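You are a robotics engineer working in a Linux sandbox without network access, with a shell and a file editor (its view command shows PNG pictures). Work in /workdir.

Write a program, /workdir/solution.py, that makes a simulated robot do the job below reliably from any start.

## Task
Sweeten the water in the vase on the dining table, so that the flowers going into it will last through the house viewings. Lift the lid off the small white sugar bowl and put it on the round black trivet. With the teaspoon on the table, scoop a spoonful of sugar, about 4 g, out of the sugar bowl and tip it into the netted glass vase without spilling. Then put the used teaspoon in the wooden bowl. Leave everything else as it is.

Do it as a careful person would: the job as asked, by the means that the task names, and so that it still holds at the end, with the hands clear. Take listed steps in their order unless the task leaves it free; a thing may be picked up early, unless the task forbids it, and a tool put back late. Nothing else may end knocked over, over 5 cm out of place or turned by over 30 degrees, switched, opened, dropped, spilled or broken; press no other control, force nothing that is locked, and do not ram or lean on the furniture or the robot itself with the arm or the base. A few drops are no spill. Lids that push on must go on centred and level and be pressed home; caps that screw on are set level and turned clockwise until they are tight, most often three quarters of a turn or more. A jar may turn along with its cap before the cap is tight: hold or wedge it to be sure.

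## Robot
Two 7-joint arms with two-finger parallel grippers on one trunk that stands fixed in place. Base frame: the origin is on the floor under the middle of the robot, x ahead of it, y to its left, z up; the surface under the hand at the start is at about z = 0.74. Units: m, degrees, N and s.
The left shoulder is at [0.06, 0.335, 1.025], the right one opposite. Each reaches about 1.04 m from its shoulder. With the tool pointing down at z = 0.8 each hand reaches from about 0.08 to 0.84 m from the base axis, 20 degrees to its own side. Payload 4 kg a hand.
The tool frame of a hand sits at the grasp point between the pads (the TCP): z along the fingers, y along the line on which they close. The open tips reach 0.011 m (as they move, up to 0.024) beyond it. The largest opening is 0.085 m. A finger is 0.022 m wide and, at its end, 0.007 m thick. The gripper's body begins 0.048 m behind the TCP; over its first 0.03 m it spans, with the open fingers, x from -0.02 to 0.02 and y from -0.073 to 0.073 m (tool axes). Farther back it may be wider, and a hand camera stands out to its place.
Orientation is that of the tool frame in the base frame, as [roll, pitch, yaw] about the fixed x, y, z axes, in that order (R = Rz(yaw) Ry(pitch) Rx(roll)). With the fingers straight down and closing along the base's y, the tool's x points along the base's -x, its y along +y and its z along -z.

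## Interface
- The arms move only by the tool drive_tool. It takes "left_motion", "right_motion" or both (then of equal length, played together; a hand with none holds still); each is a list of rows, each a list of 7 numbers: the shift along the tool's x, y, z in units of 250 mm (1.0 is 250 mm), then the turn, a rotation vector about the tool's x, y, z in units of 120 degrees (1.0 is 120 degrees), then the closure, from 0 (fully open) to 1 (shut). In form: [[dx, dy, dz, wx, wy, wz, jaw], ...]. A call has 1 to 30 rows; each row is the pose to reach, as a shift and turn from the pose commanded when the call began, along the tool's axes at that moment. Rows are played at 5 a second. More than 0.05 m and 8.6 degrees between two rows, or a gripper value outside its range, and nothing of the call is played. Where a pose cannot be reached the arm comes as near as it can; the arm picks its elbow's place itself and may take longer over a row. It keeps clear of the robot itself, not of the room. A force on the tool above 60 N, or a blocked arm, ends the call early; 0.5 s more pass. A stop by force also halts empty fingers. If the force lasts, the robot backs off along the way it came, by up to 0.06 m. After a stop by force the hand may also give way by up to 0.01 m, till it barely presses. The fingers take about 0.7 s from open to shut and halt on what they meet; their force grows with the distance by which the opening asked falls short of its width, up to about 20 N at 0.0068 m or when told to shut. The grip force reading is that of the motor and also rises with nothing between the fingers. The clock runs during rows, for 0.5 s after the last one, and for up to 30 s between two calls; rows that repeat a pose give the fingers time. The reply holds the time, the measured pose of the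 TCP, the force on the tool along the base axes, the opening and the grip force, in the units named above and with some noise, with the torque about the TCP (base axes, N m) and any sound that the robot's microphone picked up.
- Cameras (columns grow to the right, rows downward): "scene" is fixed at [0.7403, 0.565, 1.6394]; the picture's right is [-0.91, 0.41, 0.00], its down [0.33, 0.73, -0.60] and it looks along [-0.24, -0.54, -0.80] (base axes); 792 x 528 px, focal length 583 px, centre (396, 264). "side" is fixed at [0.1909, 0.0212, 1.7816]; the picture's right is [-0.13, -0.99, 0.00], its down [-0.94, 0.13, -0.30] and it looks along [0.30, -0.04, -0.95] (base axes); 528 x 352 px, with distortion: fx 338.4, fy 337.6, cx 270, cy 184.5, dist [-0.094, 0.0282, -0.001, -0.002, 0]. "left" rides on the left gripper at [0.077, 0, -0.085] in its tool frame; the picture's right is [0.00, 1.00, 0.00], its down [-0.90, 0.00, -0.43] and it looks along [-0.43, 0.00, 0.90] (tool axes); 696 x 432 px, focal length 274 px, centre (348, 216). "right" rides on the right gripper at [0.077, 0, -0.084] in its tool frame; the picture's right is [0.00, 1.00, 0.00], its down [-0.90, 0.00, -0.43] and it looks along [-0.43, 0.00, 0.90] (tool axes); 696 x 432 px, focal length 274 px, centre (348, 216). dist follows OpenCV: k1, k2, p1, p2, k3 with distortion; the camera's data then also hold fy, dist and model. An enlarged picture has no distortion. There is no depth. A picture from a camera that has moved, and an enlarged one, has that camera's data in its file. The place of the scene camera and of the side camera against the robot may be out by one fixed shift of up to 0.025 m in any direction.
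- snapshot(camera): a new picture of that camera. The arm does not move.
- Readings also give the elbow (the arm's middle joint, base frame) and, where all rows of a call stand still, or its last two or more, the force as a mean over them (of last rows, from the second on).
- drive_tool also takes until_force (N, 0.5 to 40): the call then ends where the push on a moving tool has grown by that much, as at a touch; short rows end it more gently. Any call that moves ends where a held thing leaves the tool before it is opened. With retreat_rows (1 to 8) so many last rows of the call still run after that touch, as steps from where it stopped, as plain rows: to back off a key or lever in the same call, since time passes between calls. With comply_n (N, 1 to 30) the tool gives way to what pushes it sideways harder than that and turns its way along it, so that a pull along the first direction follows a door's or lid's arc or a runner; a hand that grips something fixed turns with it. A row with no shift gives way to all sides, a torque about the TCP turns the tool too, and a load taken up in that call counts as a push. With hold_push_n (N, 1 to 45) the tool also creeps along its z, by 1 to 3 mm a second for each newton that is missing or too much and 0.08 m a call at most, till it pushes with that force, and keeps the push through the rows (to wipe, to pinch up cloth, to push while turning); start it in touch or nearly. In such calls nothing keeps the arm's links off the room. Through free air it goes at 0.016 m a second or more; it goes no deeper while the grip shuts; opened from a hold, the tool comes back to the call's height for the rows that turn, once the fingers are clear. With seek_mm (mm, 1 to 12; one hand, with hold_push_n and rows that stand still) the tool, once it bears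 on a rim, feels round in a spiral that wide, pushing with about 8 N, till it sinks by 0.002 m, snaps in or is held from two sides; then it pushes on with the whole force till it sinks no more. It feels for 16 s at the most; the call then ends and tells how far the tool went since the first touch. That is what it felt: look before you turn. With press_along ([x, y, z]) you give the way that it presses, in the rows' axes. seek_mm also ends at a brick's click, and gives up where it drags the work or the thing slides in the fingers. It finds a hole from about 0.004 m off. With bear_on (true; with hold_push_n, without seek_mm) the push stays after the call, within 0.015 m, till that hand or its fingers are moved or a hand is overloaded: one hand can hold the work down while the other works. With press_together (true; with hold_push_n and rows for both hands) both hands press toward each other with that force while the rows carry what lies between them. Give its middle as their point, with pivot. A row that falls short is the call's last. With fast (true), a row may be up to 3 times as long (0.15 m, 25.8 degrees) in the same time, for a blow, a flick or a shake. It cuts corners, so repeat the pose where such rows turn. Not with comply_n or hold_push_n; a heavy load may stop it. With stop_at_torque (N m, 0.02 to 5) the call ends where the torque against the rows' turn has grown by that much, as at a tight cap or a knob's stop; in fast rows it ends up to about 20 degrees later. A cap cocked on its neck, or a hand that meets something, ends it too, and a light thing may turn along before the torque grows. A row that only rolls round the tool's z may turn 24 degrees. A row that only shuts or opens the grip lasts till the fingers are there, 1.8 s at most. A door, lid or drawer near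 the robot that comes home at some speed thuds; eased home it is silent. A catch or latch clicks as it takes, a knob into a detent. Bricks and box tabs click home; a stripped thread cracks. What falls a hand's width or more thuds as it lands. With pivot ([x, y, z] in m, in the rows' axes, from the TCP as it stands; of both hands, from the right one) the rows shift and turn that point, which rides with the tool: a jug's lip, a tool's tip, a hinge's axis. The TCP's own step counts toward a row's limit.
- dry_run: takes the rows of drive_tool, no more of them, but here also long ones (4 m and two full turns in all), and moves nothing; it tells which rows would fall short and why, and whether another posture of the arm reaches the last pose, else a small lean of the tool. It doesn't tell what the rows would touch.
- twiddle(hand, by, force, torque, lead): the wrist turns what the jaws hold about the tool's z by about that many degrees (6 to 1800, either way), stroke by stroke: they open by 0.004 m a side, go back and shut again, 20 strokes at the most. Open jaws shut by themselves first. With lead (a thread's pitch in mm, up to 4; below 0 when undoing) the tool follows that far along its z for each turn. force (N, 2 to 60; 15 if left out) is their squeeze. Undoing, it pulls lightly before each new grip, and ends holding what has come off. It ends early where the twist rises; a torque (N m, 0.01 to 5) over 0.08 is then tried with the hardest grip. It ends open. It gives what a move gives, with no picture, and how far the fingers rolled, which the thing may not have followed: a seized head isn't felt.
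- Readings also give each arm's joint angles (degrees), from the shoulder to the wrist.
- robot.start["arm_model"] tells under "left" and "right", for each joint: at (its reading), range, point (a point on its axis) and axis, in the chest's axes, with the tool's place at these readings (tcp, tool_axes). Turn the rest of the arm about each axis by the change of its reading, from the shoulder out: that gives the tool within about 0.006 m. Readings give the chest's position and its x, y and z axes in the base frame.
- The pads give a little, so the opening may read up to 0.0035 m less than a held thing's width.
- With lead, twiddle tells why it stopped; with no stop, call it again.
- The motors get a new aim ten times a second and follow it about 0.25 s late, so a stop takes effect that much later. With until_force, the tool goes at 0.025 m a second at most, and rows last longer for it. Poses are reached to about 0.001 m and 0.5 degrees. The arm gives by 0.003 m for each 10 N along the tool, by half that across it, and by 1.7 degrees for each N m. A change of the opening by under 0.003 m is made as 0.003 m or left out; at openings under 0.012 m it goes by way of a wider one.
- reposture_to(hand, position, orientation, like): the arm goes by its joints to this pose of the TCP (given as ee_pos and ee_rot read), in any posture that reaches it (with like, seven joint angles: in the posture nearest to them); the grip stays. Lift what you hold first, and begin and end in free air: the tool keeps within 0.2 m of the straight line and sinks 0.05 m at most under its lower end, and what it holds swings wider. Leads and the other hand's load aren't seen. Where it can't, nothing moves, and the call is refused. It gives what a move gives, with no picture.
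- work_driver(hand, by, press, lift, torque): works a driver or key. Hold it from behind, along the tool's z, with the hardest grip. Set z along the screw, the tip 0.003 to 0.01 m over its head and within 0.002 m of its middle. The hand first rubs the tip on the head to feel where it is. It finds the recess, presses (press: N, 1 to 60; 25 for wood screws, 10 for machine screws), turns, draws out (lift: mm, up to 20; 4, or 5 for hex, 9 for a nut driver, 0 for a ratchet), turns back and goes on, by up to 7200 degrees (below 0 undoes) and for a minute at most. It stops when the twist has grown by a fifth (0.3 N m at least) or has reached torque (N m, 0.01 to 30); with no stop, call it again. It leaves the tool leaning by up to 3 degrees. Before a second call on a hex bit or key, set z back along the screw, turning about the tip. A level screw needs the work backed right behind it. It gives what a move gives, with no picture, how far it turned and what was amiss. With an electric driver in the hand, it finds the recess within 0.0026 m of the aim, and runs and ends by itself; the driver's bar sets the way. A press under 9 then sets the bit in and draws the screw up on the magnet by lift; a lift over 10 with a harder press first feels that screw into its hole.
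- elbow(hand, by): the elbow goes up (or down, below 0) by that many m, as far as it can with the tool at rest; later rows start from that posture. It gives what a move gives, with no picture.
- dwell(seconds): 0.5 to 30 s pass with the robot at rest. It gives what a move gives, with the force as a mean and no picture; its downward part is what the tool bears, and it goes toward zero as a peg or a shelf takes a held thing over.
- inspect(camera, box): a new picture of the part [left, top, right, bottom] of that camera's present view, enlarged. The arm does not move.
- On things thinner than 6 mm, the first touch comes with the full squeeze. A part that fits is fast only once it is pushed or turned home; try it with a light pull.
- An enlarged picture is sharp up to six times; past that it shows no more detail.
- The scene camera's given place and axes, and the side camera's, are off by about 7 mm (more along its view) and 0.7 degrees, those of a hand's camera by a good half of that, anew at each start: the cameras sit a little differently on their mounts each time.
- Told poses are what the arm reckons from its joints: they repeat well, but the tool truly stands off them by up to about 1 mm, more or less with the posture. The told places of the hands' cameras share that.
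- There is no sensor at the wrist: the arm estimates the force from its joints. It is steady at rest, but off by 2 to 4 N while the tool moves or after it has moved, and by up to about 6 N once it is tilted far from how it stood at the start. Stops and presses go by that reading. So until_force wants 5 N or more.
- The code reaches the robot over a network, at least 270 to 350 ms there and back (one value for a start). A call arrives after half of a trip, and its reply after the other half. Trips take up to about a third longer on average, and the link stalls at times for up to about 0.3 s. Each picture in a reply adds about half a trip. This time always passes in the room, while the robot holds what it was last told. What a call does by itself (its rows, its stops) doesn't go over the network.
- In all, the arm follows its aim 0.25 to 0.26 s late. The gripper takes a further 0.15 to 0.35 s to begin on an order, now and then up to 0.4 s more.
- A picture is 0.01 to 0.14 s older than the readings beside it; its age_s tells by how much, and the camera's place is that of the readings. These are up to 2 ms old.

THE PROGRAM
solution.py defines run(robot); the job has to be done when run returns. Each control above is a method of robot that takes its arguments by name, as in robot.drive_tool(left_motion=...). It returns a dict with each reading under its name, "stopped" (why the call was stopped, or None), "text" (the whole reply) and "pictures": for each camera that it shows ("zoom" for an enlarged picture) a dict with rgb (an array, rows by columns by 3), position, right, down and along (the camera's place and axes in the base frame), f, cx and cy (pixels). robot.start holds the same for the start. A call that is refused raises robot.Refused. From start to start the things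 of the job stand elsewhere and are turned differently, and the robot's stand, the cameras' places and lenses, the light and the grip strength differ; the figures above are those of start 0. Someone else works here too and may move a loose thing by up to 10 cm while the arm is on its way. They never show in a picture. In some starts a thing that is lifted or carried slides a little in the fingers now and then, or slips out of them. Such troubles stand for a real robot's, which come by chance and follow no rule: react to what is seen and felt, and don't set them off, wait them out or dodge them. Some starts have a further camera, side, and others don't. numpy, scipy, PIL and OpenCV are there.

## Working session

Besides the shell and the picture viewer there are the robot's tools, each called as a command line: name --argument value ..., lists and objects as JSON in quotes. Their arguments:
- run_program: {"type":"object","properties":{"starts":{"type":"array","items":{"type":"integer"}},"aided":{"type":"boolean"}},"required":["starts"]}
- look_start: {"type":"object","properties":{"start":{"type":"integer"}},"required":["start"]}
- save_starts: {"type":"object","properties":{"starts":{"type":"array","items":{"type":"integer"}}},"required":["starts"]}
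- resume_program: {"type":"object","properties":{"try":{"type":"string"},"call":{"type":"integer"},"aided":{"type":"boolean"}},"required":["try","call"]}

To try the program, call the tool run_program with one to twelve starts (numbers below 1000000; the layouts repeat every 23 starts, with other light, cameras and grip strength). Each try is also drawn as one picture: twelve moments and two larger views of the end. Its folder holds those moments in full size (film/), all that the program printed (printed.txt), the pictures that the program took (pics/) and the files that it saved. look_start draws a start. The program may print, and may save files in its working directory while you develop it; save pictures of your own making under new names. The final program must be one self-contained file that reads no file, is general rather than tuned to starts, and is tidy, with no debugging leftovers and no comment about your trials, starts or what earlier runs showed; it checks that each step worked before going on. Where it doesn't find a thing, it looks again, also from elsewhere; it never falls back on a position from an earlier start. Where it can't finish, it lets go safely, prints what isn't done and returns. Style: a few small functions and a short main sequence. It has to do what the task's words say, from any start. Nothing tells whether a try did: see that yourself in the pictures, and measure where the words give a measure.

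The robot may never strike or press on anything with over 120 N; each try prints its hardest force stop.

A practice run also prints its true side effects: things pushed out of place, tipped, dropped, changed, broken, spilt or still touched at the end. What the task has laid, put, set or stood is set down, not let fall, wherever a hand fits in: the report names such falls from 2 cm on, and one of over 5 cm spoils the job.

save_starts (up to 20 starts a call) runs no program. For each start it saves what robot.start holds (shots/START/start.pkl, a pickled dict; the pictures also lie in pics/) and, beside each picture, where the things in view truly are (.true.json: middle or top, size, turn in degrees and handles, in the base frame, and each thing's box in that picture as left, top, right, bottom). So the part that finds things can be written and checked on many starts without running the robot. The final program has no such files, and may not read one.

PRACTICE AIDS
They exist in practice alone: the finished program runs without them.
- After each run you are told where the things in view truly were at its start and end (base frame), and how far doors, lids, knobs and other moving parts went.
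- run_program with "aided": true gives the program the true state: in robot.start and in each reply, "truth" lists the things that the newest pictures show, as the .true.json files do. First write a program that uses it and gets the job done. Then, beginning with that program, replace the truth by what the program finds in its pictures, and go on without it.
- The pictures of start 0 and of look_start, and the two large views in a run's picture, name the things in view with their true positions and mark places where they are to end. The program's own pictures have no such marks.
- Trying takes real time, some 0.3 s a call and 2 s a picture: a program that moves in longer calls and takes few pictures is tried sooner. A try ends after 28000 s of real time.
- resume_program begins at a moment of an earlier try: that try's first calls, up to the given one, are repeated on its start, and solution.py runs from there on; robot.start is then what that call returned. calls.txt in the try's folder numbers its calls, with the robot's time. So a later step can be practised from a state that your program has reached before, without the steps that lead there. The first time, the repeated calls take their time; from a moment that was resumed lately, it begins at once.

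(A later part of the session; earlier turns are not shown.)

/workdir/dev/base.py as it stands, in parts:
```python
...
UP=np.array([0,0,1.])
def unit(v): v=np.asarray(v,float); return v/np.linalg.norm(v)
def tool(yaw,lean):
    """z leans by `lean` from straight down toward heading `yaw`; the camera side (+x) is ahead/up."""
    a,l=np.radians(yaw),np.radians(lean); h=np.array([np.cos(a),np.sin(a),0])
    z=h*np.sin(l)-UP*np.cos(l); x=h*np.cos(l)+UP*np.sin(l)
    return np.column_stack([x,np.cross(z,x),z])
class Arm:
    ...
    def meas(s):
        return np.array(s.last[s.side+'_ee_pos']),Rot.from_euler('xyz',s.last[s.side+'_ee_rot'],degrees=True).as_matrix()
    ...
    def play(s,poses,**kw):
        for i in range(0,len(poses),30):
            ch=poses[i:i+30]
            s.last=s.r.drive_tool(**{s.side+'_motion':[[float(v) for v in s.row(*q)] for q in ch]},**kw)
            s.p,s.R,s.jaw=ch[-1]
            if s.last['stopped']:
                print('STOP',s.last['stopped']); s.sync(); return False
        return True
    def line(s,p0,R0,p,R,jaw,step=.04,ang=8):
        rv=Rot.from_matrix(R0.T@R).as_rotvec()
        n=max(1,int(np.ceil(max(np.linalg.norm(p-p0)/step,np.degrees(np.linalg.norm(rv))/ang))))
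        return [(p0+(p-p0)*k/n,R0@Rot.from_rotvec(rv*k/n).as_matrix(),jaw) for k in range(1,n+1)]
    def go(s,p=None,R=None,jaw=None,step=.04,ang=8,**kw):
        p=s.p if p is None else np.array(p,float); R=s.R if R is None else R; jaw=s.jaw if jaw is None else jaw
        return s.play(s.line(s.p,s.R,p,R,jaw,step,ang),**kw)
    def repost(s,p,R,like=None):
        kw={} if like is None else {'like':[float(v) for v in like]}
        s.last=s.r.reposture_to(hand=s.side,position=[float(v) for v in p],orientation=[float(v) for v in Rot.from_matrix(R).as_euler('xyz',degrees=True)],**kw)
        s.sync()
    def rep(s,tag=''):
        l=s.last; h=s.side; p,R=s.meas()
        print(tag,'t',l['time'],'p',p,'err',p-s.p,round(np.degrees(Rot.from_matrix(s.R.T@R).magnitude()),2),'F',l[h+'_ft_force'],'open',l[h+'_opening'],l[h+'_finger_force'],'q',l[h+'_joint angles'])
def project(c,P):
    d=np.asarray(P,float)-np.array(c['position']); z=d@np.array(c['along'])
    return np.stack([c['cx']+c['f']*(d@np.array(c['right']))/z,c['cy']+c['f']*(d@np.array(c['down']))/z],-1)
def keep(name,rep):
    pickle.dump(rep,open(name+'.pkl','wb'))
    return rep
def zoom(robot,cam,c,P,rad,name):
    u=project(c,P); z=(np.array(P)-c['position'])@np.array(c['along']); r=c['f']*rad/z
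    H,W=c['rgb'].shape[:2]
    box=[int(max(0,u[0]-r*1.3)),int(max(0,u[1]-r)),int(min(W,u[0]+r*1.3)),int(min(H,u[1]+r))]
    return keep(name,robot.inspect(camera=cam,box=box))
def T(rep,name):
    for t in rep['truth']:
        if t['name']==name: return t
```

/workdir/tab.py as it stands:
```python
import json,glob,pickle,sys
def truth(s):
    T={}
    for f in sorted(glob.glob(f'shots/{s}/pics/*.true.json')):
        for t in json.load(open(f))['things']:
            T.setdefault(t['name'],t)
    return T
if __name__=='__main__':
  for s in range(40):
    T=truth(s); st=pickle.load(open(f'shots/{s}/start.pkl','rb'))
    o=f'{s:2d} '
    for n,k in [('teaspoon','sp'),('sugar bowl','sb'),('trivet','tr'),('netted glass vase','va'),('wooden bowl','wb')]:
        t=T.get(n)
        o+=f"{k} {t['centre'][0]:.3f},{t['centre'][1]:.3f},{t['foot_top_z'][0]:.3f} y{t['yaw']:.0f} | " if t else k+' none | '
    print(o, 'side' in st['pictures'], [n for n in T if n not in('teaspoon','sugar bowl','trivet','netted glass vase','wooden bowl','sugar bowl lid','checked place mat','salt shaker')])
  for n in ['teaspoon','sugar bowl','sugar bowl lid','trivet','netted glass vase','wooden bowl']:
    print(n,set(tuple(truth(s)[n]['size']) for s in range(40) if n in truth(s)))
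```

run_program --starts '[0]' --aided true

```text
start 0: the program ran to its end; ended at 23 s after 14 calls; force stops 0; side effects: none; picture: runs/003_start0/film.png
truly, at the start (base frame, m): sugar bowl lid middle [0.68, 0.0, 0.816], turned -90.0 degrees; trivet middle [0.67, 0.27, 0.749], turned -90.0 degrees; teaspoon middle [0.401, -0.253, 0.747], turned 1.0 degrees; sugar bowl middle [0.68, 0.0, 0.772], turned -90.0 degrees; netted glass vase middle [0.819, -0.003, 0.839], turned -174.0 degrees; wooden bowl middle [0.398, 0.125, 0.798], turned 171.0 degrees; checked place mat middle [0.411, 0.084, 0.741], its own corners [[0.263, 0.311, 0.742], [0.264, -0.131, 0.742], [0.556, -0.138, 0.742], [0.555, 0.304, 0.742]], 100% lying open; salt shaker middle [0.5, 0.45, 0.784], turned -90.0 degrees
truly, at the end (base frame, m): sugar bowl lid middle [0.68, 0.0, 0.816], turned -90.0 degrees; trivet middle [0.67, 0.27, 0.749], turned -90.0 degrees; teaspoon middle [0.401, -0.253, 0.747], turned 1.0 degrees; sugar bowl middle [0.68, 0.0, 0.772], turned -90.0 degrees; netted glass vase middle [0.819, -0.003, 0.839], turned -174.0 degrees; wooden bowl middle [0.398, 0.125, 0.798], turned 171.0 degrees; checked place mat middle [1.026, -0.285, 0.741], its own corners [[0.799, -0.434, 0.742], [1.241, -0.432, 0.742], [1.248, -0.14, 0.742], [0.806, -0.142, 0.743]], 100% lying open; checked place mat middle [0.411, 0.084, 0.741], its own corners [[0.263, 0.311, 0.742], [0.264, -0.131, 0.742], [0.556, -0.138, 0.742], [0.555, 0.304, 0.742]], 100% lying open; salt shaker middle [0.5, 0.45, 0.784], turned -90.0 degrees
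<class 'list'> [{'name': 'sugar bowl lid', 'centre': [0.68, 0.0, 0.816], 'size': [0.078, 0.078, 0.036], 'yaw': -90.0, 'tilt': 0, 'foot_top_z': [0.798, 0.834], 'handles': [[0.68, 0.0, 0.83]]}, {'name': 'trivet', 'centre': [0.67, 0.27, 0.749], 'size': [0.18, 0.18, 0.018], 'yaw': -90.0, 'tilt': 0, 'foot_top_z': [0.74
above spoon t 2.1 p [ 0.4008 -0.2533  0.87  ] err [-0.0002 -0.0003  0.    ] 0.24 F [-1.3, 0.2, -1.7] open 0.0853 0.1 q [-24.7, 29.6, -50.9, 118.3, 31.8, 46.4, 135.7]
time: 2.1
left_ee_pos: [0.4048, 0.2183, 1.1488]
left_ee_rot: [-180.0, 0.0, 180.0]
left_ft_force: [0.5, 0.6, 0.3]
left_torque: [0.05, 0.16, 0.1]
left_opening: 0.0853
left_finger_force: 0.1
left_joint angles: [-2.7, 7.9, -24.4, 79.9, 3.3, 92.9, 158.7]
left_elbow: [0.1151, 0.3389, 1.4418]
right_ee_pos: [0.4008, -0.2533, 0.87]
right_ee_rot: [179.8, 0.1, -179.1]
right_ft_force: [-1.3, 0.2, -1.7]
right_torque: [0.0, -0.22, -0.02]
right_opening: 0.0853
right_finger_force: 0.1
right_joint angles: [-24.7, 29.6, -50.9, 118.3, 31.8, 46.4, 135.7]
right_elbow: [0.242, -0.422, 1.3931]
right joints allow a turn about the tool's z of: [360.0, -80.0]
chest position: [-0.0001, 0.0, 1.0247]
chest axes: [[1.0, 0.0, 0.0], [0.0, 1.0, 0.0], [0.0, 0.0, 1.0]]
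dict_keys(['stopped', 'text', 'time', 'left_ee_pos', 'left_ee_rot', 'left_ft_force', 'left_torque', 'left_opening', 'left_finger_force', 'left_joint angles', 'left_elbow', 'right_ee_pos', 'right_ee_rot', 'right_ft_force', 'right_torque', 'right_opening', 'right_finger_force', 'right_joint angles', 'right_elbow', "right joints allow a turn about the tool's z of", 'chest position', 'chest axes', 'truth', 'pictures']) []
taken
2.17 times; it has an f, cx and cy of its own (432, 696, 3)
repost t 8.0 p [ 0.401  -0.3131  0.9469] err [0. 0. 0.] 0.0 F [1.1, 1.2, -1.4] open 0.0853 0.0 q [-66.4, 47.4, -47.4, 108.1, -22.6, 65.9, 127.2]
side t 9.9 p [ 0.4007 -0.3525  0.772 ] err [-0.0003  0.0005  0.    ] 0.23 F [2.5, 2.1, 0.1] open 0.0853 0.0 q [-65.7, 76.9, -37.0, 96.9, -13.9, 64.0, 140.4]
side lid t 18.7 p [ 0.68   -0.1202  0.7875] err [ 0.     -0.0002  0.0015] 0.12 F [4.2, 2.1, 0.1] open 0.0853 0.0 q [-25.5, 91.7, -46.5, 54.0, -30.9, 67.7, 124.0]
```

```bash
cd /workdir; ls -R runs/003_start0; cat runs/003_start0/calls.txt | cut -c1-200
```

```text
runs/003_start0:
a.pkl
az.pkl
b.pkl
bz.pkl
c.pkl
calls.txt
cz.pkl
film
film.png
pics
printed.txt
solution.py

runs/003_start0/film:
00_0s.png
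01_0s.png
02_8s.png
03_8s.png
04_8s.png
05_16s.png
06_16s.png
07_23s.png
08_23s.png
09_23s.png
10_23s.png
11_23s.png

runs/003_start0/pics:
000_left.json
000_left.png
000_right.json
000_right.png
000_scene.json
000_scene.png
000_side.json
000_side.png
002_right.json
002_right.png
003_zoom.json
003_zoom.png
008_right.json
008_right.png
009_zoom.json
009_zoom.png
014_right.json
014_right.png
015_zoom.json
015_zoom.png
1 2.1 s drive_tool
2 2.5 s snapshot
3 3.0 s inspect
4 4.7 s drive_tool
5 8.0 s reposture_to
6 9.9 s drive_tool
7 10.3 s snapshot
8 10.8 s inspect
9 12.9 s drive_tool
10 16.3 s drive_tool
11 18.7 s drive_tool
12 19.1 s snapshot
13 19.6 s inspect
14 22.7 s drive_tool
```

```bash
cd /workdir; cat > dev/mont.py <<'E'
import cv2,numpy as np,sys
def mont(files,out,cols=2,scale=1.0):
    ims=[cv2.imread(f) if isinstance(f,str) else f for f in files]
    ims=[cv2.resize(i,None,fx=scale,fy=scale,interpolation=cv2.INTER_AREA) if scale!=1 else i for i in ims]
    H=max(i.shape[0] for i in ims); W=max(i.shape[1] for i in ims)
    rows=(len(ims)+cols-1)//cols
    M=np.zeros((rows*H,cols*W,3),np.uint8)
    for k,i in enumerate(ims):
        M[k//cols*H:k//cols*H+i.shape[0],k%cols*W:k%cols*W+i.shape[1]]=i
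    cv2.imwrite(out,M)
if __name__=='__main__':
    mont(sys.argv[3:],'/workdir/m.png',int(sys.argv[1]),float(sys.argv[2]))
E
cd runs/003_start0/pics; python3 /workdir/dev/mont.py 2 1 002_right.png 003_zoom.png 008_right.png 009_zoom.png 014_right.png 015_zoom.png
```

```text
(no output)
```

View /workdir/m.png

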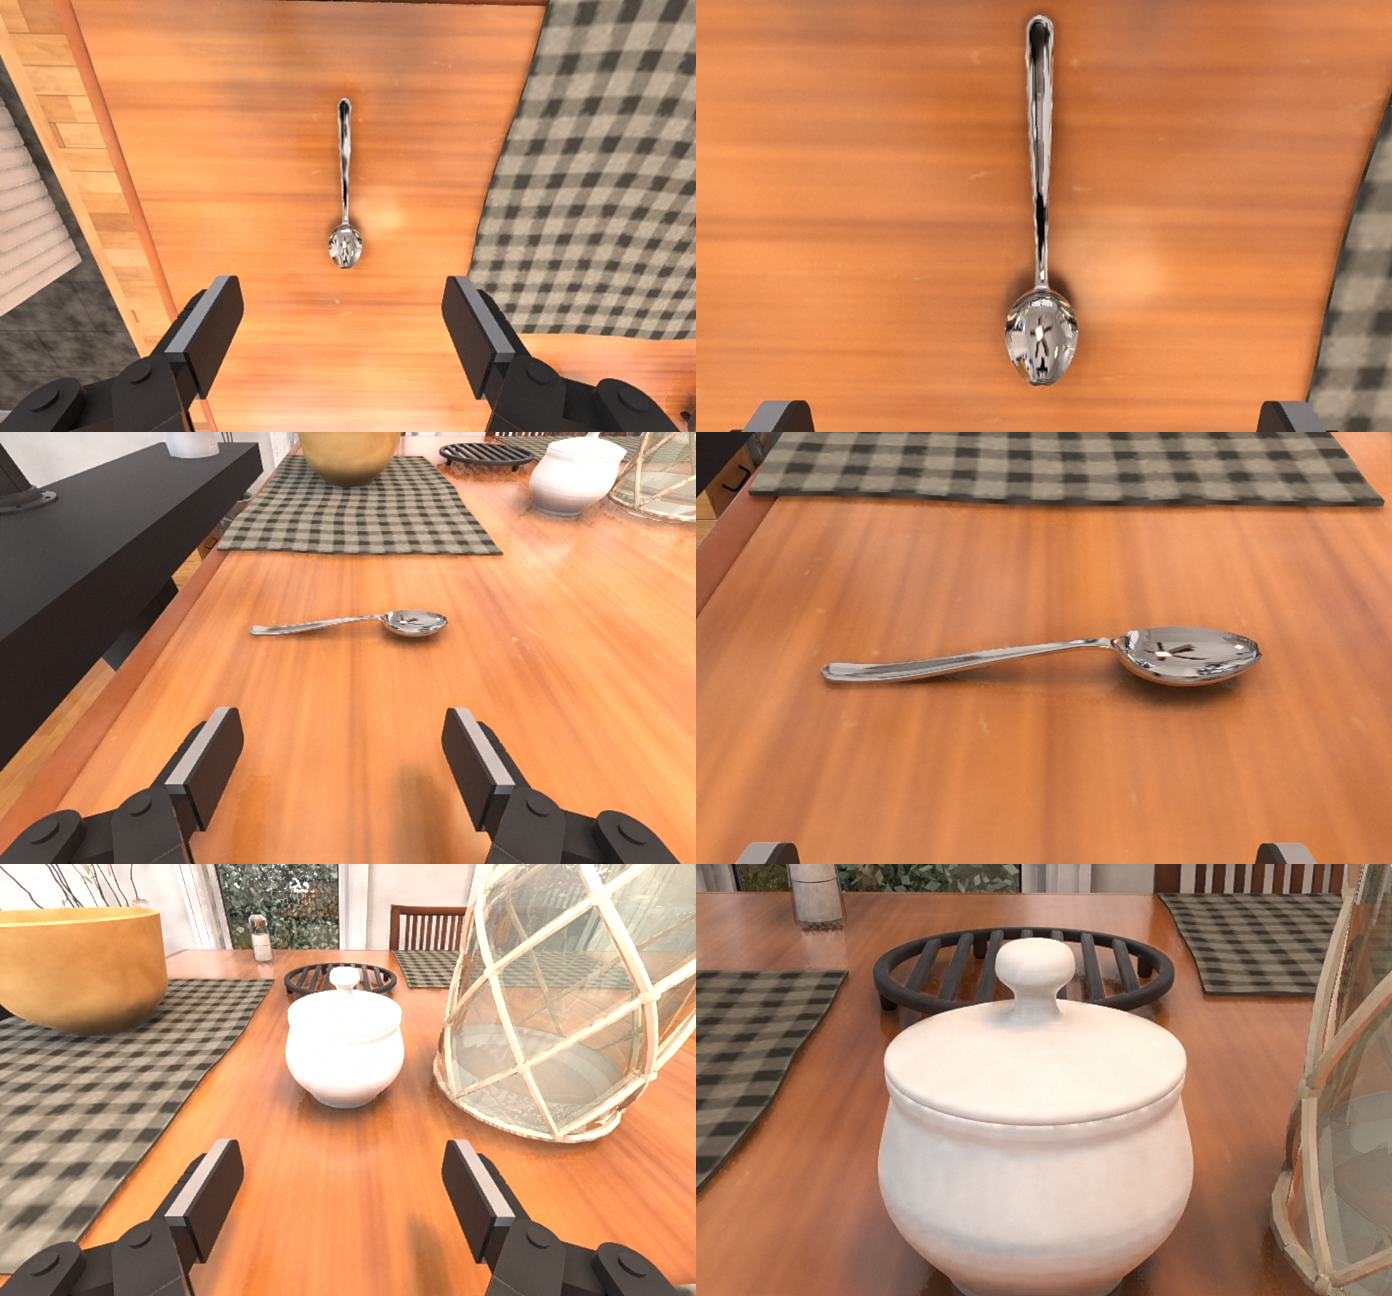

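```bash
cd /workdir; cat > dev/p2.py <<'E'
def look(robot,cam,P,rad,name):
    r=keep(name,robot.snapshot(camera=cam))
    zoom(robot,cam,r['pictures'][cam],P,rad,name+'z'); return r
def run(robot):
    st=robot.start
    L=Arm(robot,'left'); A=Arm(robot,'right')
    sp=T(st,'teaspoon'); lid=T(st,'sugar bowl lid'); va=T(st,'netted glass vase'); tr=T(st,'trivet')
    k=np.array(lid['handles'][0]); 
    A.go(A.p+[0,-.15,0])
    R=tool(-30,25)
    L.repost(k+[-.05,.02,.2],R); L.rep('rep')
    g=k-R[:,2]*.017
    L.go(g+[0,0,.07],jaw=.45); L.rep('over')
    look(robot,'left',k,.06,'a')
    L.go(g,step=.02); L.rep('at')
    look(robot,'left',k,.06,'b')
    L.go(jaw=1); L.rep('shut')
    L.go(g+[0,0,.06],step=.02); L.rep('lift')
    look(robot,'left',k+[0,0,.06],.06,'c')
    t=np.array(tr['centre']); e=g.copy(); e[:2]+=t[:2]-k[:2]
    L.go(e+[0,0,.06]); 
    e[2]+=.758-.798
    L.go(e+[0,0,.01]); L.rep()
    L.go(e-[0,0,.006],step=.004,until_force=6); L.rep('down'); print(L.last['text'][-300:], e)
    L.go(jaw=.45); L.go(L.p+[0,0,.08]); print(T(look(robot,'left',t,.1,'d'),'sugar bowl lid'))
    L.go(L.p+[0,0,.1]); L.go(k+[-.02,0,.08],tool(-30,25),jaw=0)
    look(robot,'left',k-[0,0,.03],.05,'e')
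    L.go(k+[-.06,.03,.03],tool(-30,55))
    look(robot,'left',k-[0,0,.03],.05,'f')
    v=np.array(va['centre']); v[2]=.938
    L.go(L.p+[0,0,.18]); L.go(v+[-.06,.03,.07],tool(-25,45)); L.rep('vase')
    look(robot,'left',v,.07,'g')
    L.go([.45,.3,1.1])
E
cat dev/base.py dev/p2.py > solution.py
```

```text
(no output)
```

run_program --starts '[0]' --aided true

```text
start 0: the program ran to its end; ended at 50 s after 31 calls; force stops 0; side effects: none; picture: runs/004_start0/film.png
truly, at the start (base frame, m): sugar bowl lid middle [0.68, 0.0, 0.816], turned -90.0 degrees; trivet middle [0.67, 0.27, 0.749], turned -90.0 degrees; teaspoon middle [0.401, -0.253, 0.747], turned 1.0 degrees; sugar bowl middle [0.68, 0.0, 0.772], turned -90.0 degrees; netted glass vase middle [0.819, -0.003, 0.839], turned -174.0 degrees; wooden bowl middle [0.398, 0.125, 0.798], turned 171.0 degrees; checked place mat middle [0.411, 0.084, 0.741], its own corners [[0.263, 0.311, 0.742], [0.264, -0.131, 0.742], [0.556, -0.138, 0.742], [0.555, 0.304, 0.742]], 100% lying open; salt shaker middle [0.5, 0.45, 0.784], turned -90.0 degrees
truly, at the end (base frame, m): sugar bowl lid middle [0.67, 0.269, 0.776], turned -90.0 degrees; trivet middle [0.67, 0.27, 0.749], turned -90.0 degrees; teaspoon middle [0.401, -0.253, 0.747], turned 1.0 degrees; sugar bowl middle [0.68, 0.0, 0.772], turned -90.0 degrees; netted glass vase middle [0.819, -0.003, 0.839], turned -174.0 degrees; wooden bowl middle [0.398, 0.125, 0.798], turned 171.0 degrees; salt shaker middle [0.5, 0.45, 0.784], turned -90.0 degrees; checked place mat middle [0.411, 0.084, 0.741], its own corners [[0.263, 0.311, 0.742], [0.264, -0.131, 0.742], [0.556, -0.138, 0.742], [0.555, 0.304, 0.742]], 100%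 lying open
rep t 9.5 p [0.6306 0.0203 1.0305] err [0. 0. 0.] 0.0 F [1.4, 1.4, -1.7] open 0.0853 0.0 q [51.3, 33.9, 41.4, 74.7, -31.5, 55.9, 22.9]
over t 11.3 p [0.6733 0.0035 0.9144] err [-0.0005 -0.0001 -0.001 ] 0.0 F [0.4, -0.5, -1.5] open 0.0473 0.0 q [46.5, 45.6, 36.6, 75.3, -40.0, 45.1, 29.1]
at t 14.2 p [0.673  0.0029 0.8442] err [-0.0008 -0.0007 -0.0012] 0.0 F [0.4, 0.1, -1.1] open 0.0473 0.0 q [44.3, 50.0, 31.2, 79.4, -43.5, 35.9, 33.4]
shut t 16.8 p [0.673  0.003  0.8445] err [-0.0008 -0.0006 -0.0009] 0.0 F [0.3, -0.1, -0.7] open 0.02 19.6 q [44.3, 50.0, 31.2, 79.5, -43.6, 35.9, 33.4]
lift t 18.2 p [0.6732 0.0036 0.9046] err [-0.0006  0.     -0.0008] 0.14 F [0.3, -0.4, -1.9] open 0.02 20.1 q [46.4, 46.2, 36.0, 76.0, -40.6, 43.9, 29.7]
 t 23.0 p [0.6635 0.2731 0.8146] err [-0.0003 -0.0005 -0.0008] 0.0 F [-0.8, 0.0, -2.5] open 0.02 19.9 q [10.3, 43.4, 17.9, 97.3, -56.4, 29.8, 77.9]
STOP stopped in row 5 (left hand): the force on the tool changed by as much as was asked; the commanded pose now lies on the row's line, as far along as the tool got
down t 25.1 p [0.6641 0.2728 0.8047] err [0. 0. 0.] 0.0 F [-0.1, -0.5, -1.7] open 0.02 19.3 q [10.2, 44.5, 17.7, 97.4, -58.3, 29.1, 79.9]
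out the tool's z of: [200.0, -260.0]
chest position: [-0.0001, 0.0, 1.0247]
chest axes: [[1.0, 0.0, 0.0], [0.0, 1.0, 0.0], [0.0, 0.0, 1.0]]
stopped in row 5 (left hand): the force on the tool changed by as much as was asked; the commanded pose now lies on the row's line, as far along as the tool got [0.6638 0.2736 0.8054]
{'name': 'sugar bowl lid', 'centre': [0.67, 0.269, 0.776], 'size': [0.078, 0.078, 0.036], 'yaw': -90.0, 'tilt': 0, 'foot_top_z': [0.758, 0.794], 'handles': [[0.67, 0.269, 0.79]]}
vase t 44.4 p [0.758  0.0266 1.0081] err [-0.001  -0.0004  0.0001] 0.31 F [0.8, 0.3, -1.7] open 0.0853 0.1 q [-1.1, 45.9, -46.7, 76.1, -117.5, -32.2, 138.7]
```

```bash
cd /workdir/runs/004_start0/pics; ls *.png | tr '\n' ' '; python3 /workdir/dev/mont.py 2 1 $(ls *zoom.png | sed -n '2,7p')
```

```text
000_left.png 000_right.png 000_scene.png 000_side.png 005_left.png 006_zoom.png 008_left.png 009_zoom.png 013_left.png 014_zoom.png 022_left.png 023_zoom.png 027_left.png 028_zoom.png 030_left.png 031_zoom.png 036_left.png 037_zoom.png 
```

View /workdir/m.png

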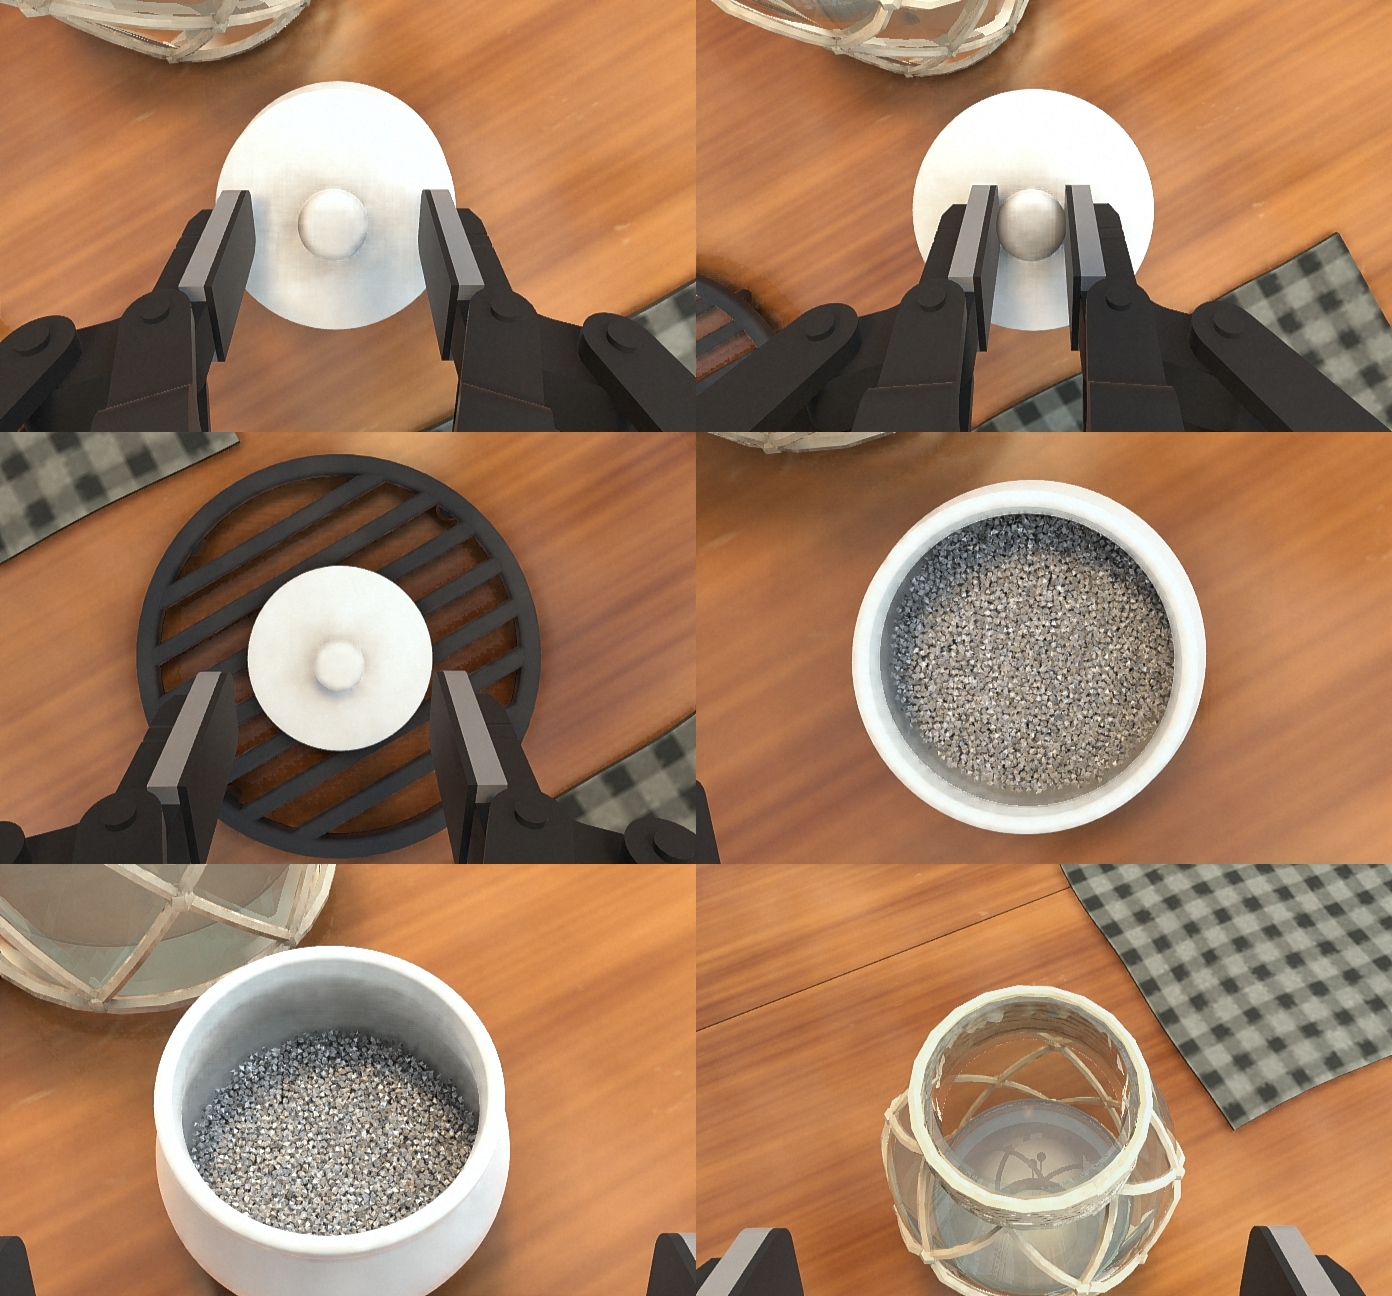

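```bash
cd /workdir; cat > dev/an.py <<'E'
import sys; sys.path.insert(0,'/workdir/dev')
from base import *
from mont import mont
def ld(p):
    r=pickle.load(open(p,'rb')); return r
def pic(p):
    r=ld(p); return list(r['pictures'].values())[0]
def ray(c,u):
    u=np.asarray(u,float)
    return np.array(c['along'])+((u[...,0:1]-c['cx'])*np.array(c['right'])+(u[...,1:2]-c['cy'])*np.array(c['down']))/c['f']
def onz(c,u,z):
    d=ray(c,u); o=np.array(c['position']); return o+d*((z-o[2])/d[...,2:3])
def rect(c,ctr,z,half,res):
    g=np.arange(-half,half,res); X,Y=np.meshgrid(ctr[0]+g,ctr[1]+g,indexing='ij')
    u=project(c,np.stack([X,Y,X*0+z],-1)).astype(np.float32)
    return cv2.remap(c['rgb'],u[...,0],u[...,1],cv2.INTER_LINEAR)
E
python3 - <<'E'
import sys; sys.path.insert(0,'/workdir/dev')
from an import *
d='runs/004_start0/'
e=pic(d+'ez.pkl'); f=pic(d+'fz.pkl'); g=pic(d+'gz.pkl')
for u in [(852-696,657-432),(1206-696,657-432),(879-696,657-432),(1175-696,657-432),(1029-696,480-432),(1029-696,833-432),(1029-696,513-432),(1029-696,804-432)]:
    print(onz(e,u,.804))
print()
for u in [(155,1105-864),(505,1105-864),(181,1100-864),(479,1100-864),(330,946-864),(330,961-864),(330,1235-864)]:
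    print(onz(f,u,.804))
for z in np.arange(.765,.79,.002):
    a=cv2.cvtColor(rect(e,[.68,0],z,.03,.0002),cv2.COLOR_RGB2GRAY).astype(np.float32); b=cv2.cvtColor(rect(f,[.68,0],z,.03,.0002),cv2.COLOR_RGB2GRAY).astype(np.float32)
    hp=lambda a: cv2.GaussianBlur(a,(0,0),1.5)-cv2.GaussianBlur(a,(0,0),8)
    m=cv2.matchTemplate(hp(a),hp(b)[120:240,80:180],cv2.TM_CCOEFF_NORMED); i=np.unravel_index(m.argmax(),m.shape)
    print(round(z,3),m.max().round(2),(np.array(i)-[120,80])*.2, onz(f,(330,1033-864),z))
for u in [(908-696,1100-864),(1160-696,1100-864),(923-696,1100-864),(1145-696,1100-864),(1034-696,986-864),(1034-696,1210-864)]:
    print(onz(g,u,.936))
# spoon
a=pic('runs/003_start0/az.pkl'); b=pic('runs/003_start0/bz.pkl')
print('spoon')
def onY(c,u,y):
    d=ray(c,u); o=np.array(c['position']); return o+d*((y-o[1])/d[1])
y0=-.2565
for n,u in [('end',(823-696,674-432)),('h1',(860-696,672-432)),('h2',(950-696,663-432)),('h3',(1030-696,651-432)),('neck',(1100-696,641-432)),('root',(1120-696,644-432)),('tip',(1261-696,653-432))]:
    print(n,onY(b,u,y0))
for n,u,z in [('end',(1040-696,15),.742),('endl',(1026-696,40),.742),('endr',(1054-696,40),.742),('l',(1028-696,120),.745),('r',(1052-696,120),.745),('l',(1033-696,200),.749),('r',(1050-696,200),.749),('l',(1036-696,270),.752),('r',(1048-696,270),.752),('root',(1042-696,289),.751),('l',(1004-696,335),.75),('r',(1079-696,335),.75),('tip',(1042-696,386),.75)]:
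    print(n,onz(a,u,z))
E
```

```text
[0.701 0.039 0.804]
[ 0.6603 -0.0311  0.804 ]
[0.6979 0.0337 0.804 ]
[ 0.6638 -0.025   0.804 ]
[ 0.7157 -0.0164  0.804 ]
[0.6457 0.0242 0.804 ]
[ 0.7091 -0.0126  0.804 ]
[0.6515 0.0209 0.804 ]

[0.695  0.0413 0.804 ]
[ 0.6557 -0.0261  0.804 ]
[0.6932 0.0358 0.804 ]
[ 0.6597 -0.0218  0.804 ]
[ 0.7141 -0.0139  0.804 ]
[ 0.7101 -0.0116  0.804 ]
[0.6493 0.0222 0.804 ]
0.765 0.25 [0.  0.4] [ 0.7136 -0.0121  0.765 ]
0.767 0.26 [ 0.8 -0.2] [ 0.7125 -0.0116  0.767 ]
0.769 0.25 [ 1.8 -0.8] [ 0.7114 -0.011   0.769 ]
0.771 0.25 [ 2.6 -1.4] [ 0.7103 -0.0105  0.771 ]
0.773 0.24 [ 3.4 -1.8] [ 0.7091 -0.0099  0.773 ]
0.775 0.24 [ 4.4 -2.4] [ 0.708  -0.0094  0.775 ]
0.777 0.24 [ 5.2 -3. ] [ 0.7069 -0.0088  0.777 ]
0.779 0.22 [ 6.  -3.6] [ 0.7058 -0.0083  0.779 ]
0.781 0.22 [ 7.  -4.2] [ 0.7047 -0.0078  0.781 ]
0.783 0.22 [ 8.  -4.8] [ 0.7036 -0.0072  0.783 ]
0.785 0.21 [ 8.8 -5.4] [ 0.7025 -0.0067  0.785 ]
0.787 0.21 [ 9.8 -6. ] [ 0.7013 -0.0061  0.787 ]
0.789 0.21 [10.6 -6.6] [ 0.7002 -0.0056  0.789 ]
[0.8323 0.0397 0.936 ]
[ 0.7976 -0.0345  0.936 ]
[0.8302 0.0353 0.936 ]
[ 0.7997 -0.0301  0.936 ]
[ 0.8533 -0.0152  0.936 ]
[0.7826 0.0177 0.936 ]
spoon
end [ 0.3274 -0.2565  0.7386]
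h1 [ 0.3399 -0.2565  0.7396]
h2 [ 0.37   -0.2565  0.7438]
h3 [ 0.396  -0.2565  0.749 ]
neck [ 0.418  -0.2565  0.7533]
root [ 0.4243 -0.2565  0.7521]
tip [ 0.4693 -0.2565  0.7489]
end [ 0.3326 -0.2559  0.742 ]
endl [ 0.3404 -0.2605  0.742 ]
endr [ 0.3402 -0.2511  0.742 ]
l [ 0.3662 -0.2597  0.745 ]
r [ 0.366  -0.2513  0.745 ]
l [ 0.394  -0.2577  0.749 ]
r [ 0.3939 -0.2516  0.749 ]
l [ 0.4207 -0.2564  0.752 ]
r [ 0.4206 -0.2519  0.752 ]
root [ 0.4292 -0.2541  0.751 ]
l [ 0.4508 -0.2691  0.75  ]
r [ 0.4504 -0.2389  0.75  ]
tip [ 0.4757 -0.2535  0.75  ]
```

```bash
cd /workdir; cat > dev/sc.py <<'E'
def look(robot,cam,P,rad,name,full=False):
    r=keep(name,robot.snapshot(camera=cam))
    zoom(robot,cam,r['pictures'][cam],P,rad,name+'z'); return r
def spoonR(yaw,pitch,roll=0):
    return Rot.from_euler('ZYX',[yaw,pitch,roll],degrees=True).as_matrix()
TIP=np.array([.070,0,.009])
def grasp(A,c,yaw,lean=45,sg=-.035):
    Rs=spoonR(yaw,0); R=tool(yaw,lean); o=np.array([c[0],c[1],.74])
    corner=o+Rs@[sg,0,0.0005]
    g=corner-R@[-.011,0,.0238]
    A.repost(g+[0,0,.12],R); A.go(g+[0,0,.012],jaw=.72); A.rep('pre')
    A.go(g-[0,0,.006],step=.003,until_force=5); A.rep('touch'); print('g',g)
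    A.go(A.p+[0,0,.0012]); A.rep('up')
    A.go(jaw=1); A.rep('shut')
    p,R=A.meas()
    A.tip=R.T@(o+Rs@TIP-p); A.Rs=R.T@Rs
    print('tip',A.tip,'Rs',A.Rs)
def pose(A,tip,yaw,pitch,roll=0):
    R=spoonR(yaw,pitch,roll)@A.Rs.T
    return np.array(tip)-R@A.tip,R,1.
def follow(A,keys,step=.004,ang=3,**kw):
    rows=[];p0,R0=A.p,A.R
    for p,R,j in keys:
        rows+=A.line(p0,R0,p,R,j,step,ang); p0,R0=p,R
    return A.play(rows,**kw)
E
cat > dev/p3.py <<'E'
def run(robot):
    L=Arm(robot,'left'); A=Arm(robot,'right')
    grasp(A,[.401,-.253],1)
    A.go(A.p+[0,0,.1],step=.02); A.rep('lifted')
    r=look(robot,'right',A.p+A.R@A.tip*.7,.04,'a'); print(T(r,'teaspoon'), A.p+A.R@(A.tip+A.Rs@[-.07,0,-.002]))
    b=np.array([.68,0,0]); yaw=45; h=np.array([np.cos(np.radians(yaw)),np.sin(np.radians(yaw)),0])
    K=lambda r,z,ph: pose(A,b+h*r+UP*z,yaw,ph)
    follow(A,[K(-.005,.87,20),K(-.005,.82,60)],.03,7); A.rep('over')
    r=look(robot,'right',b+UP*.79,.05,'b'); print(T(r,'teaspoon'))
    print(r['truth'])
    follow(A,[K(-.005,.77,60),K(.008,.753,56)]); A.rep('dig')
    r=look(robot,'right',b+UP*.77,.04,'c')
    follow(A,[K(.022,.754,47),K(.030,.762,38)]); A.rep('dig')
    r=look(robot,'right',b+UP*.77,.04,'d')
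    follow(A,[K(.031,.775,29)]); A.rep('dig')
    r=look(robot,'right',b+UP*.77,.04,'e')
    follow(A,[K(.029,.79,16),K(.027,.803,2),K(.025,.82,-4)]); A.rep('dig')
    r=look(robot,'right',b+UP*.81,.04,'f'); print(r['truth'])
E
cat dev/base.py dev/sc.py dev/p3.py > solution.py
```

```text
(no output)
```

resume_program --try "runs/004_start0" --call 31 --aided true

```text
start 0: the program crashed; ended at 50 s after 1 calls; force stops 0; side effects: none; picture: runs/005_start0/film.png
truly, at the start (base frame, m): sugar bowl lid middle [0.68, 0.0, 0.816], turned -90.0 degrees; trivet middle [0.67, 0.27, 0.749], turned -90.0 degrees; teaspoon middle [0.401, -0.253, 0.747], turned 1.0 degrees; sugar bowl middle [0.68, 0.0, 0.772], turned -90.0 degrees; netted glass vase middle [0.819, -0.003, 0.839], turned -174.0 degrees; wooden bowl middle [0.398, 0.125, 0.798], turned 171.0 degrees; checked place mat middle [0.411, 0.084, 0.741], its own corners [[0.263, 0.311, 0.742], [0.264, -0.131, 0.742], [0.556, -0.138, 0.742], [0.555, 0.304, 0.742]], 100% lying open; salt shaker middle [0.5, 0.45, 0.784], turned -90.0 degrees
truly, at the end (base frame, m): sugar bowl lid middle [0.67, 0.269, 0.776], turned -90.0 degrees; trivet middle [0.67, 0.27, 0.749], turned -90.0 degrees; teaspoon middle [0.401, -0.253, 0.747], turned 1.0 degrees; sugar bowl middle [0.68, 0.0, 0.772], turned -90.0 degrees; netted glass vase middle [0.819, -0.003, 0.839], turned -174.0 degrees; wooden bowl middle [0.398, 0.125, 0.798], turned 171.0 degrees; salt shaker middle [0.5, 0.45, 0.784], turned -90.0 degrees; checked place mat middle [0.411, 0.084, 0.741], its own corners [[0.263, 0.311, 0.742], [0.264, -0.131, 0.742], [0.556, -0.138, 0.742], [0.555, 0.304, 0.742]], 100% lying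 open
Traceback (most recent call last):
  File "solution.py", line 82, in run
    grasp(A,[.401,-.253],1)
    ~~~~~^^^^^^^^^^^^^^^^^^
  File "solution.py", line 65, in grasp
    A.repost(g+[0,0,.12],R); A.go(g+[0,0,.012],jaw=.72); A.rep('pre')
    ~~~~~~~~^^^^^^^^^^^^^^^
  File "solution.py", line 36, in repost
    s.last=s.r.reposture_to(hand=s.side,position=[float(v) for v in p],orientation=[float(v) for v in Rot.from_matrix(R).as_euler('xyz',degrees=True)],**kw)
           ~~~~~~~~~~~~~~~~^^^^^^^^^^^^^^^^^^^^^^^^^^^^^^^^^^^^^^^^^^^^^^^^^^^^^^^^^^^^^^^^^^^^^^^^^^^^^^^^^^^^^^^^^^^^^^^^^^^^^^^^^^^^^^^^^^^^^^^^^^^^^^^^^
Refused: it found no way there; nothing moved
```

```bash
cd /workdir
cat > dev/kin.py <<'E'
class Kin:
    def __init__(s,start,side):
        m=start['arm_model'][side]; o=np.array(start['chest position'])
        s.at=np.radians(m['at']); s.lim=np.radians(m['range']); s.pt=np.array(m['point'])+o
        s.ax=np.array([unit(a) for a in m['axis']]); s.tcp=np.array(m['tcp'])+o
        s.R0=Rot.from_matrix(np.array(m['tool_axes']).T).as_matrix()
    def fk(s,q):
        R,t=np.eye(3),np.zeros(3); P=[];A=[]
        for Ri,pt,ax in zip(Rot.from_rotvec(s.ax*(q-s.at)[:,None]).as_matrix(),s.pt,s.ax):
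            P.append(R@pt+t); A.append(R@ax)
            t=t+R@(pt-Ri@pt); R=R@Ri
        return R@s.tcp+t,R@s.R0,np.array(P),np.array(A)
    def ik(s,p,R,q,rest=None,n=60):
        q=q.copy()
        for i in range(n):
            p1,R1,P,A=s.fk(q)
            e=np.r_[p-p1,.3*Rot.from_matrix(R@R1.T).as_rotvec()]
            if np.linalg.norm(e)<3e-4 and (rest is None or i>15): break
            J=np.vstack([np.cross(A,p1-P).T,.3*A.T]); Ji=J.T@np.linalg.inv(J@J.T+1e-4*np.eye(6))
            d=Ji@e
            if rest is not None and i<n-15: d+=(np.eye(7)-Ji@J)@(rest-q)*.2
            q=np.clip(q+d*min(1,.4/np.abs(d).max()),s.lim[:,0],s.lim[:,1])
        return q,np.linalg.norm(e)
E
python3 - <<'E'
import sys; sys.path.insert(0,'/workdir/dev')
from an import *
exec(open('dev/kin.py').read())
st=ld('shots/0/start.pkl')
for side in ['left','right']:
    K=Kin(st,side)
    p,R,P,A=K.fk(np.zeros(7)); print(side,p,'\n',R,'\n',P,'\n',A)
K=Kin(st,'right')
print(K.fk(np.radians([-65.7, 76.9, -37.0, 96.9, -13.9, 64.0, 140.4]))[:2],tool(91,70))
E
```

```text
left [0.0599 0.3286 2.0693] 
 [[-1.     -0.0001  0.    ]
 [ 0.0001 -1.      0.0001]
 [ 0.      0.0001  1.    ]] 
 [[0.0599 0.33   0.8963]
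 [0.0599 0.3354 1.0247]
 [0.0599 0.3418 1.2351]
 [0.0599 0.3353 1.4454]
 [0.0598 0.329  1.6539]
 [0.0598 0.3288 1.7598]
 [0.0599 0.3286 1.9273]] 
 [[ 0.      0.     -1.    ]
 [ 0.      1.      0.    ]
 [ 0.      0.      1.    ]
 [ 0.0001  1.     -0.    ]
 [ 0.      0.      1.    ]
 [ 0.0001  1.     -0.0001]
 [ 0.      0.0001  1.    ]]
right [ 0.0599 -0.3285  2.0694] 
 [[-1.      0.0002 -0.0001]
 [-0.0002 -1.      0.    ]
 [-0.0001  0.      1.    ]] 
 [[ 0.0599 -0.33    0.8963]
 [ 0.0599 -0.3354  1.0247]
 [ 0.0599 -0.3418  1.2351]
 [ 0.0599 -0.3353  1.4455]
 [ 0.0599 -0.3289  1.6539]
 [ 0.0599 -0.3288  1.7599]
 [ 0.0599 -0.3285  1.9274]] 
 [[ 0.      0.      1.    ]
 [-0.      1.      0.    ]
 [ 0.     -0.0001 -1.    ]
 [-0.      1.     -0.0001]
 [ 0.0001 -0.     -1.    ]
 [-0.0001  1.     -0.0001]
 [ 0.0001 -0.     -1.    ]]
(array([ 0.4006, -0.352 ,  0.7716]), array([[-0.0073,  0.9998, -0.0174],
       [ 0.3387,  0.0188,  0.9407],
       [ 0.9409,  0.001 , -0.3388]])) [[-0.006   0.9998 -0.0164]
 [ 0.342   0.0175  0.9395]
 [ 0.9397  0.     -0.342 ]]
```

```bash
cd /workdir; python3 - <<'E'
s=open('dev/p3.py').read()
s=s.replace("    grasp(A,[.401,-.253],1)\n","""    R=tool(181,0); g=np.array([.401-.012,-.253,.74+.0238+.002])
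    A.go(g+[0,0,.05],R,jaw=.7); A.go(g,step=.01); A.rep('v'); A.go(jaw=1); A.rep('shut'); A.go(g+[0,0,.012],step=.006)
    e=np.array([.56,-.27,g[2]])-spoonR(40,0)@[.012,0,0]
    A.go(e+[0,0,.012],tool(220,0),step=.02,ang=5); A.go(e,step=.005); A.go(jaw=.7); A.go(e+[0,0,.12])
    t=T(robot.snapshot(camera='right'),'teaspoon'); print(t)
    grasp(A,t['centre'],t['yaw'])
""")
open('dev/p3.py','w').write(s)
E
cat dev/base.py dev/sc.py dev/p3.py > solution.py
```

```text
(no output)
```

resume_program --try "runs/004_start0" --call 31 --aided true

```text
start 0: the program ran to its end; ended at 103 s after 32 calls; force stops 0; side effects: tea spoon is still touched; picture: runs/006_start0/film.png
truly, at the start (base frame, m): sugar bowl lid middle [0.68, 0.0, 0.816], turned -90.0 degrees; trivet middle [0.67, 0.27, 0.749], turned -90.0 degrees; teaspoon middle [0.401, -0.253, 0.747], turned 1.0 degrees; sugar bowl middle [0.68, 0.0, 0.772], turned -90.0 degrees; netted glass vase middle [0.819, -0.003, 0.839], turned -174.0 degrees; wooden bowl middle [0.398, 0.125, 0.798], turned 171.0 degrees; checked place mat middle [0.411, 0.084, 0.741], its own corners [[0.263, 0.311, 0.742], [0.264, -0.131, 0.742], [0.556, -0.138, 0.742], [0.555, 0.304, 0.742]], 100% lying open; salt shaker middle [0.5, 0.45, 0.784], turned -90.0 degrees
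truly, at the end (base frame, m): sugar bowl lid middle [0.67, 0.269, 0.776], turned -90.0 degrees; trivet middle [0.67, 0.27, 0.749], turned -90.0 degrees; teaspoon middle [0.648, -0.028, 0.809], turned 55.0 degrees; sugar bowl middle [0.687, 0.009, 0.772], turned -91.0 degrees; netted glass vase middle [0.819, -0.003, 0.839], turned -174.0 degrees; wooden bowl middle [0.398, 0.125, 0.798], turned 171.0 degrees; checked place mat middle [0.411, 0.084, 0.741], its own corners [[0.263, 0.311, 0.742], [0.264, -0.131, 0.742], [0.556, -0.138, 0.742], [0.555, 0.304, 0.742]], 100% lying open; salt shaker middle [0.5, 0.45, 0.784], turned -90.0 degrees
: 0, 'foot_top_z': [0.742, 0.853]}, {'name': 'checked place mat', 'centre': [0.411, 0.084, 0.741], 'corners': [[0.556, -0.138, 0.742], [0.555, 0.304, 0.742], [0.263, 0.311, 0.742], [0.264, -0.131, 0.742]], 'top_z': 0.743, 'own_corners': [[0.263, 0.311, 0.742], [0.264, -0.131, 0.742], [0.556, -0.138, 0.742], [0.555, 0.304, 0.742]], 'lies_open': 1.0}, {'name': 'salt shaker', 'centre': [0.5, 0.45, 0.784], 'size': [0.042, 0.042, 0.088], 'yaw': -90.0, 'tilt': 0, 'foot_top_z': [0.74, 0.828]}]
dig t 89.7 p [ 0.6496 -0.0294  0.8561] err [-0.0004 -0.0001 -0.001 ] 4.6 F [-1.0, 0.0, -1.3] open 0.0025 14.3 q [29.8, 64.9, 8.0, 32.3, -5.1, 88.8, 19.2]
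dig t 93.8 p [ 0.6457 -0.0342  0.8449] err [ 0.0012  0.0005 -0.0006] 4.5 F [-1.1, 1.3, 0.5] open 0.0025 14.2 q [26.5, 49.5, 3.5, 68.9, -8.7, 51.0, 25.4]
dig t 97.1 p [ 0.6381 -0.0426  0.8432] err [ 0.0014 -0.     -0.0018] 4.3 F [-1.3, 2.2, 1.5] open 0.0025 13.9 q [21.9, 44.5, -1.3, 83.1, -12.0, 33.8, 31.2]
dig t 101.7 p [ 0.6174 -0.0624  0.8242] err [ 0.0015  0.0009 -0.0046] 4.42 F [0.9, 0.9, -0.6] open 0.0027 14.7 q [-17.6, 59.7, -46.6, 116.2, -2.0, -27.2, 51.5]
[{'name': 'sugar bowl lid', 'centre': [0.67, 0.269, 0.776], 'size': [0.078, 0.078, 0.036], 'yaw': -90.0, 'tilt': 0, 'foot_top_z': [0.758, 0.794], 'handles': [[0.67, 0.269, 0.79]]}, {'name': 'trivet', 'centre': [0.67, 0.27, 0.749], 'size': [0.18, 0.18, 0.018], 'yaw': -90.0, 'tilt': 0, 'foot_top_z': [0.74, 0.758]}, {'name': 'teaspoon', 'centre': [0.647, -0.028, 0.809], 'size': [0.14, 0.029, 0.014], 'yaw': 55.0, 'tilt': 91, 'foot_top_z': [0.786, 0.832], 'handles': [[0.636, -0.044, 0.806]]}, {'name': 'sugar bowl', 'centre': [0.687, 0.009, 0.772], 'size': [0.089, 0.089, 0.065], 'yaw': -91.0, 'tilt': 0, 'foot_top_z': [0.74, 0.805]}, {'name': 'netted glass vase', 'centre': [0.819, -0.003, 0.839], 'size': [0.124, 0.122, 0.198], 'yaw': -174.0, 'tilt': 0, 'foot_top_z': [0.74, 0.938]}, {'name': 'wooden bowl', 'centre': [0.398, 0.125, 0.798], 'size': [0.176, 0.172, 0.111], 'yaw': 171.0, 'tilt': 0, 'foot_top_z': [0.742, 0.853]}, {'name': 'checked place mat', 'centre': [0.411, 0.084, 0.741], 'corners': [[0.556, -0.138, 0.742], [0.555, 0.304, 0.742], [0.263, 0.311, 0.742], [0.264, -0.131, 0.742]], 'top_z': 0.743, 'own_corners': [[0.263, 0.311, 0.742], [0.264, -0.131, 0.742], [0.556, -0.138, 0.742], [0.555, 0.304, 0.742]], 'lies_open': 1.0}, {'name': 'salt shaker', 'centre': [0.5, 0.45, 0.784], 'size': [0.042, 0.042, 0.088], 'yaw':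 -90.0, 'tilt': 0, 'foot_top_z': [0.74, 0.828]}]
```

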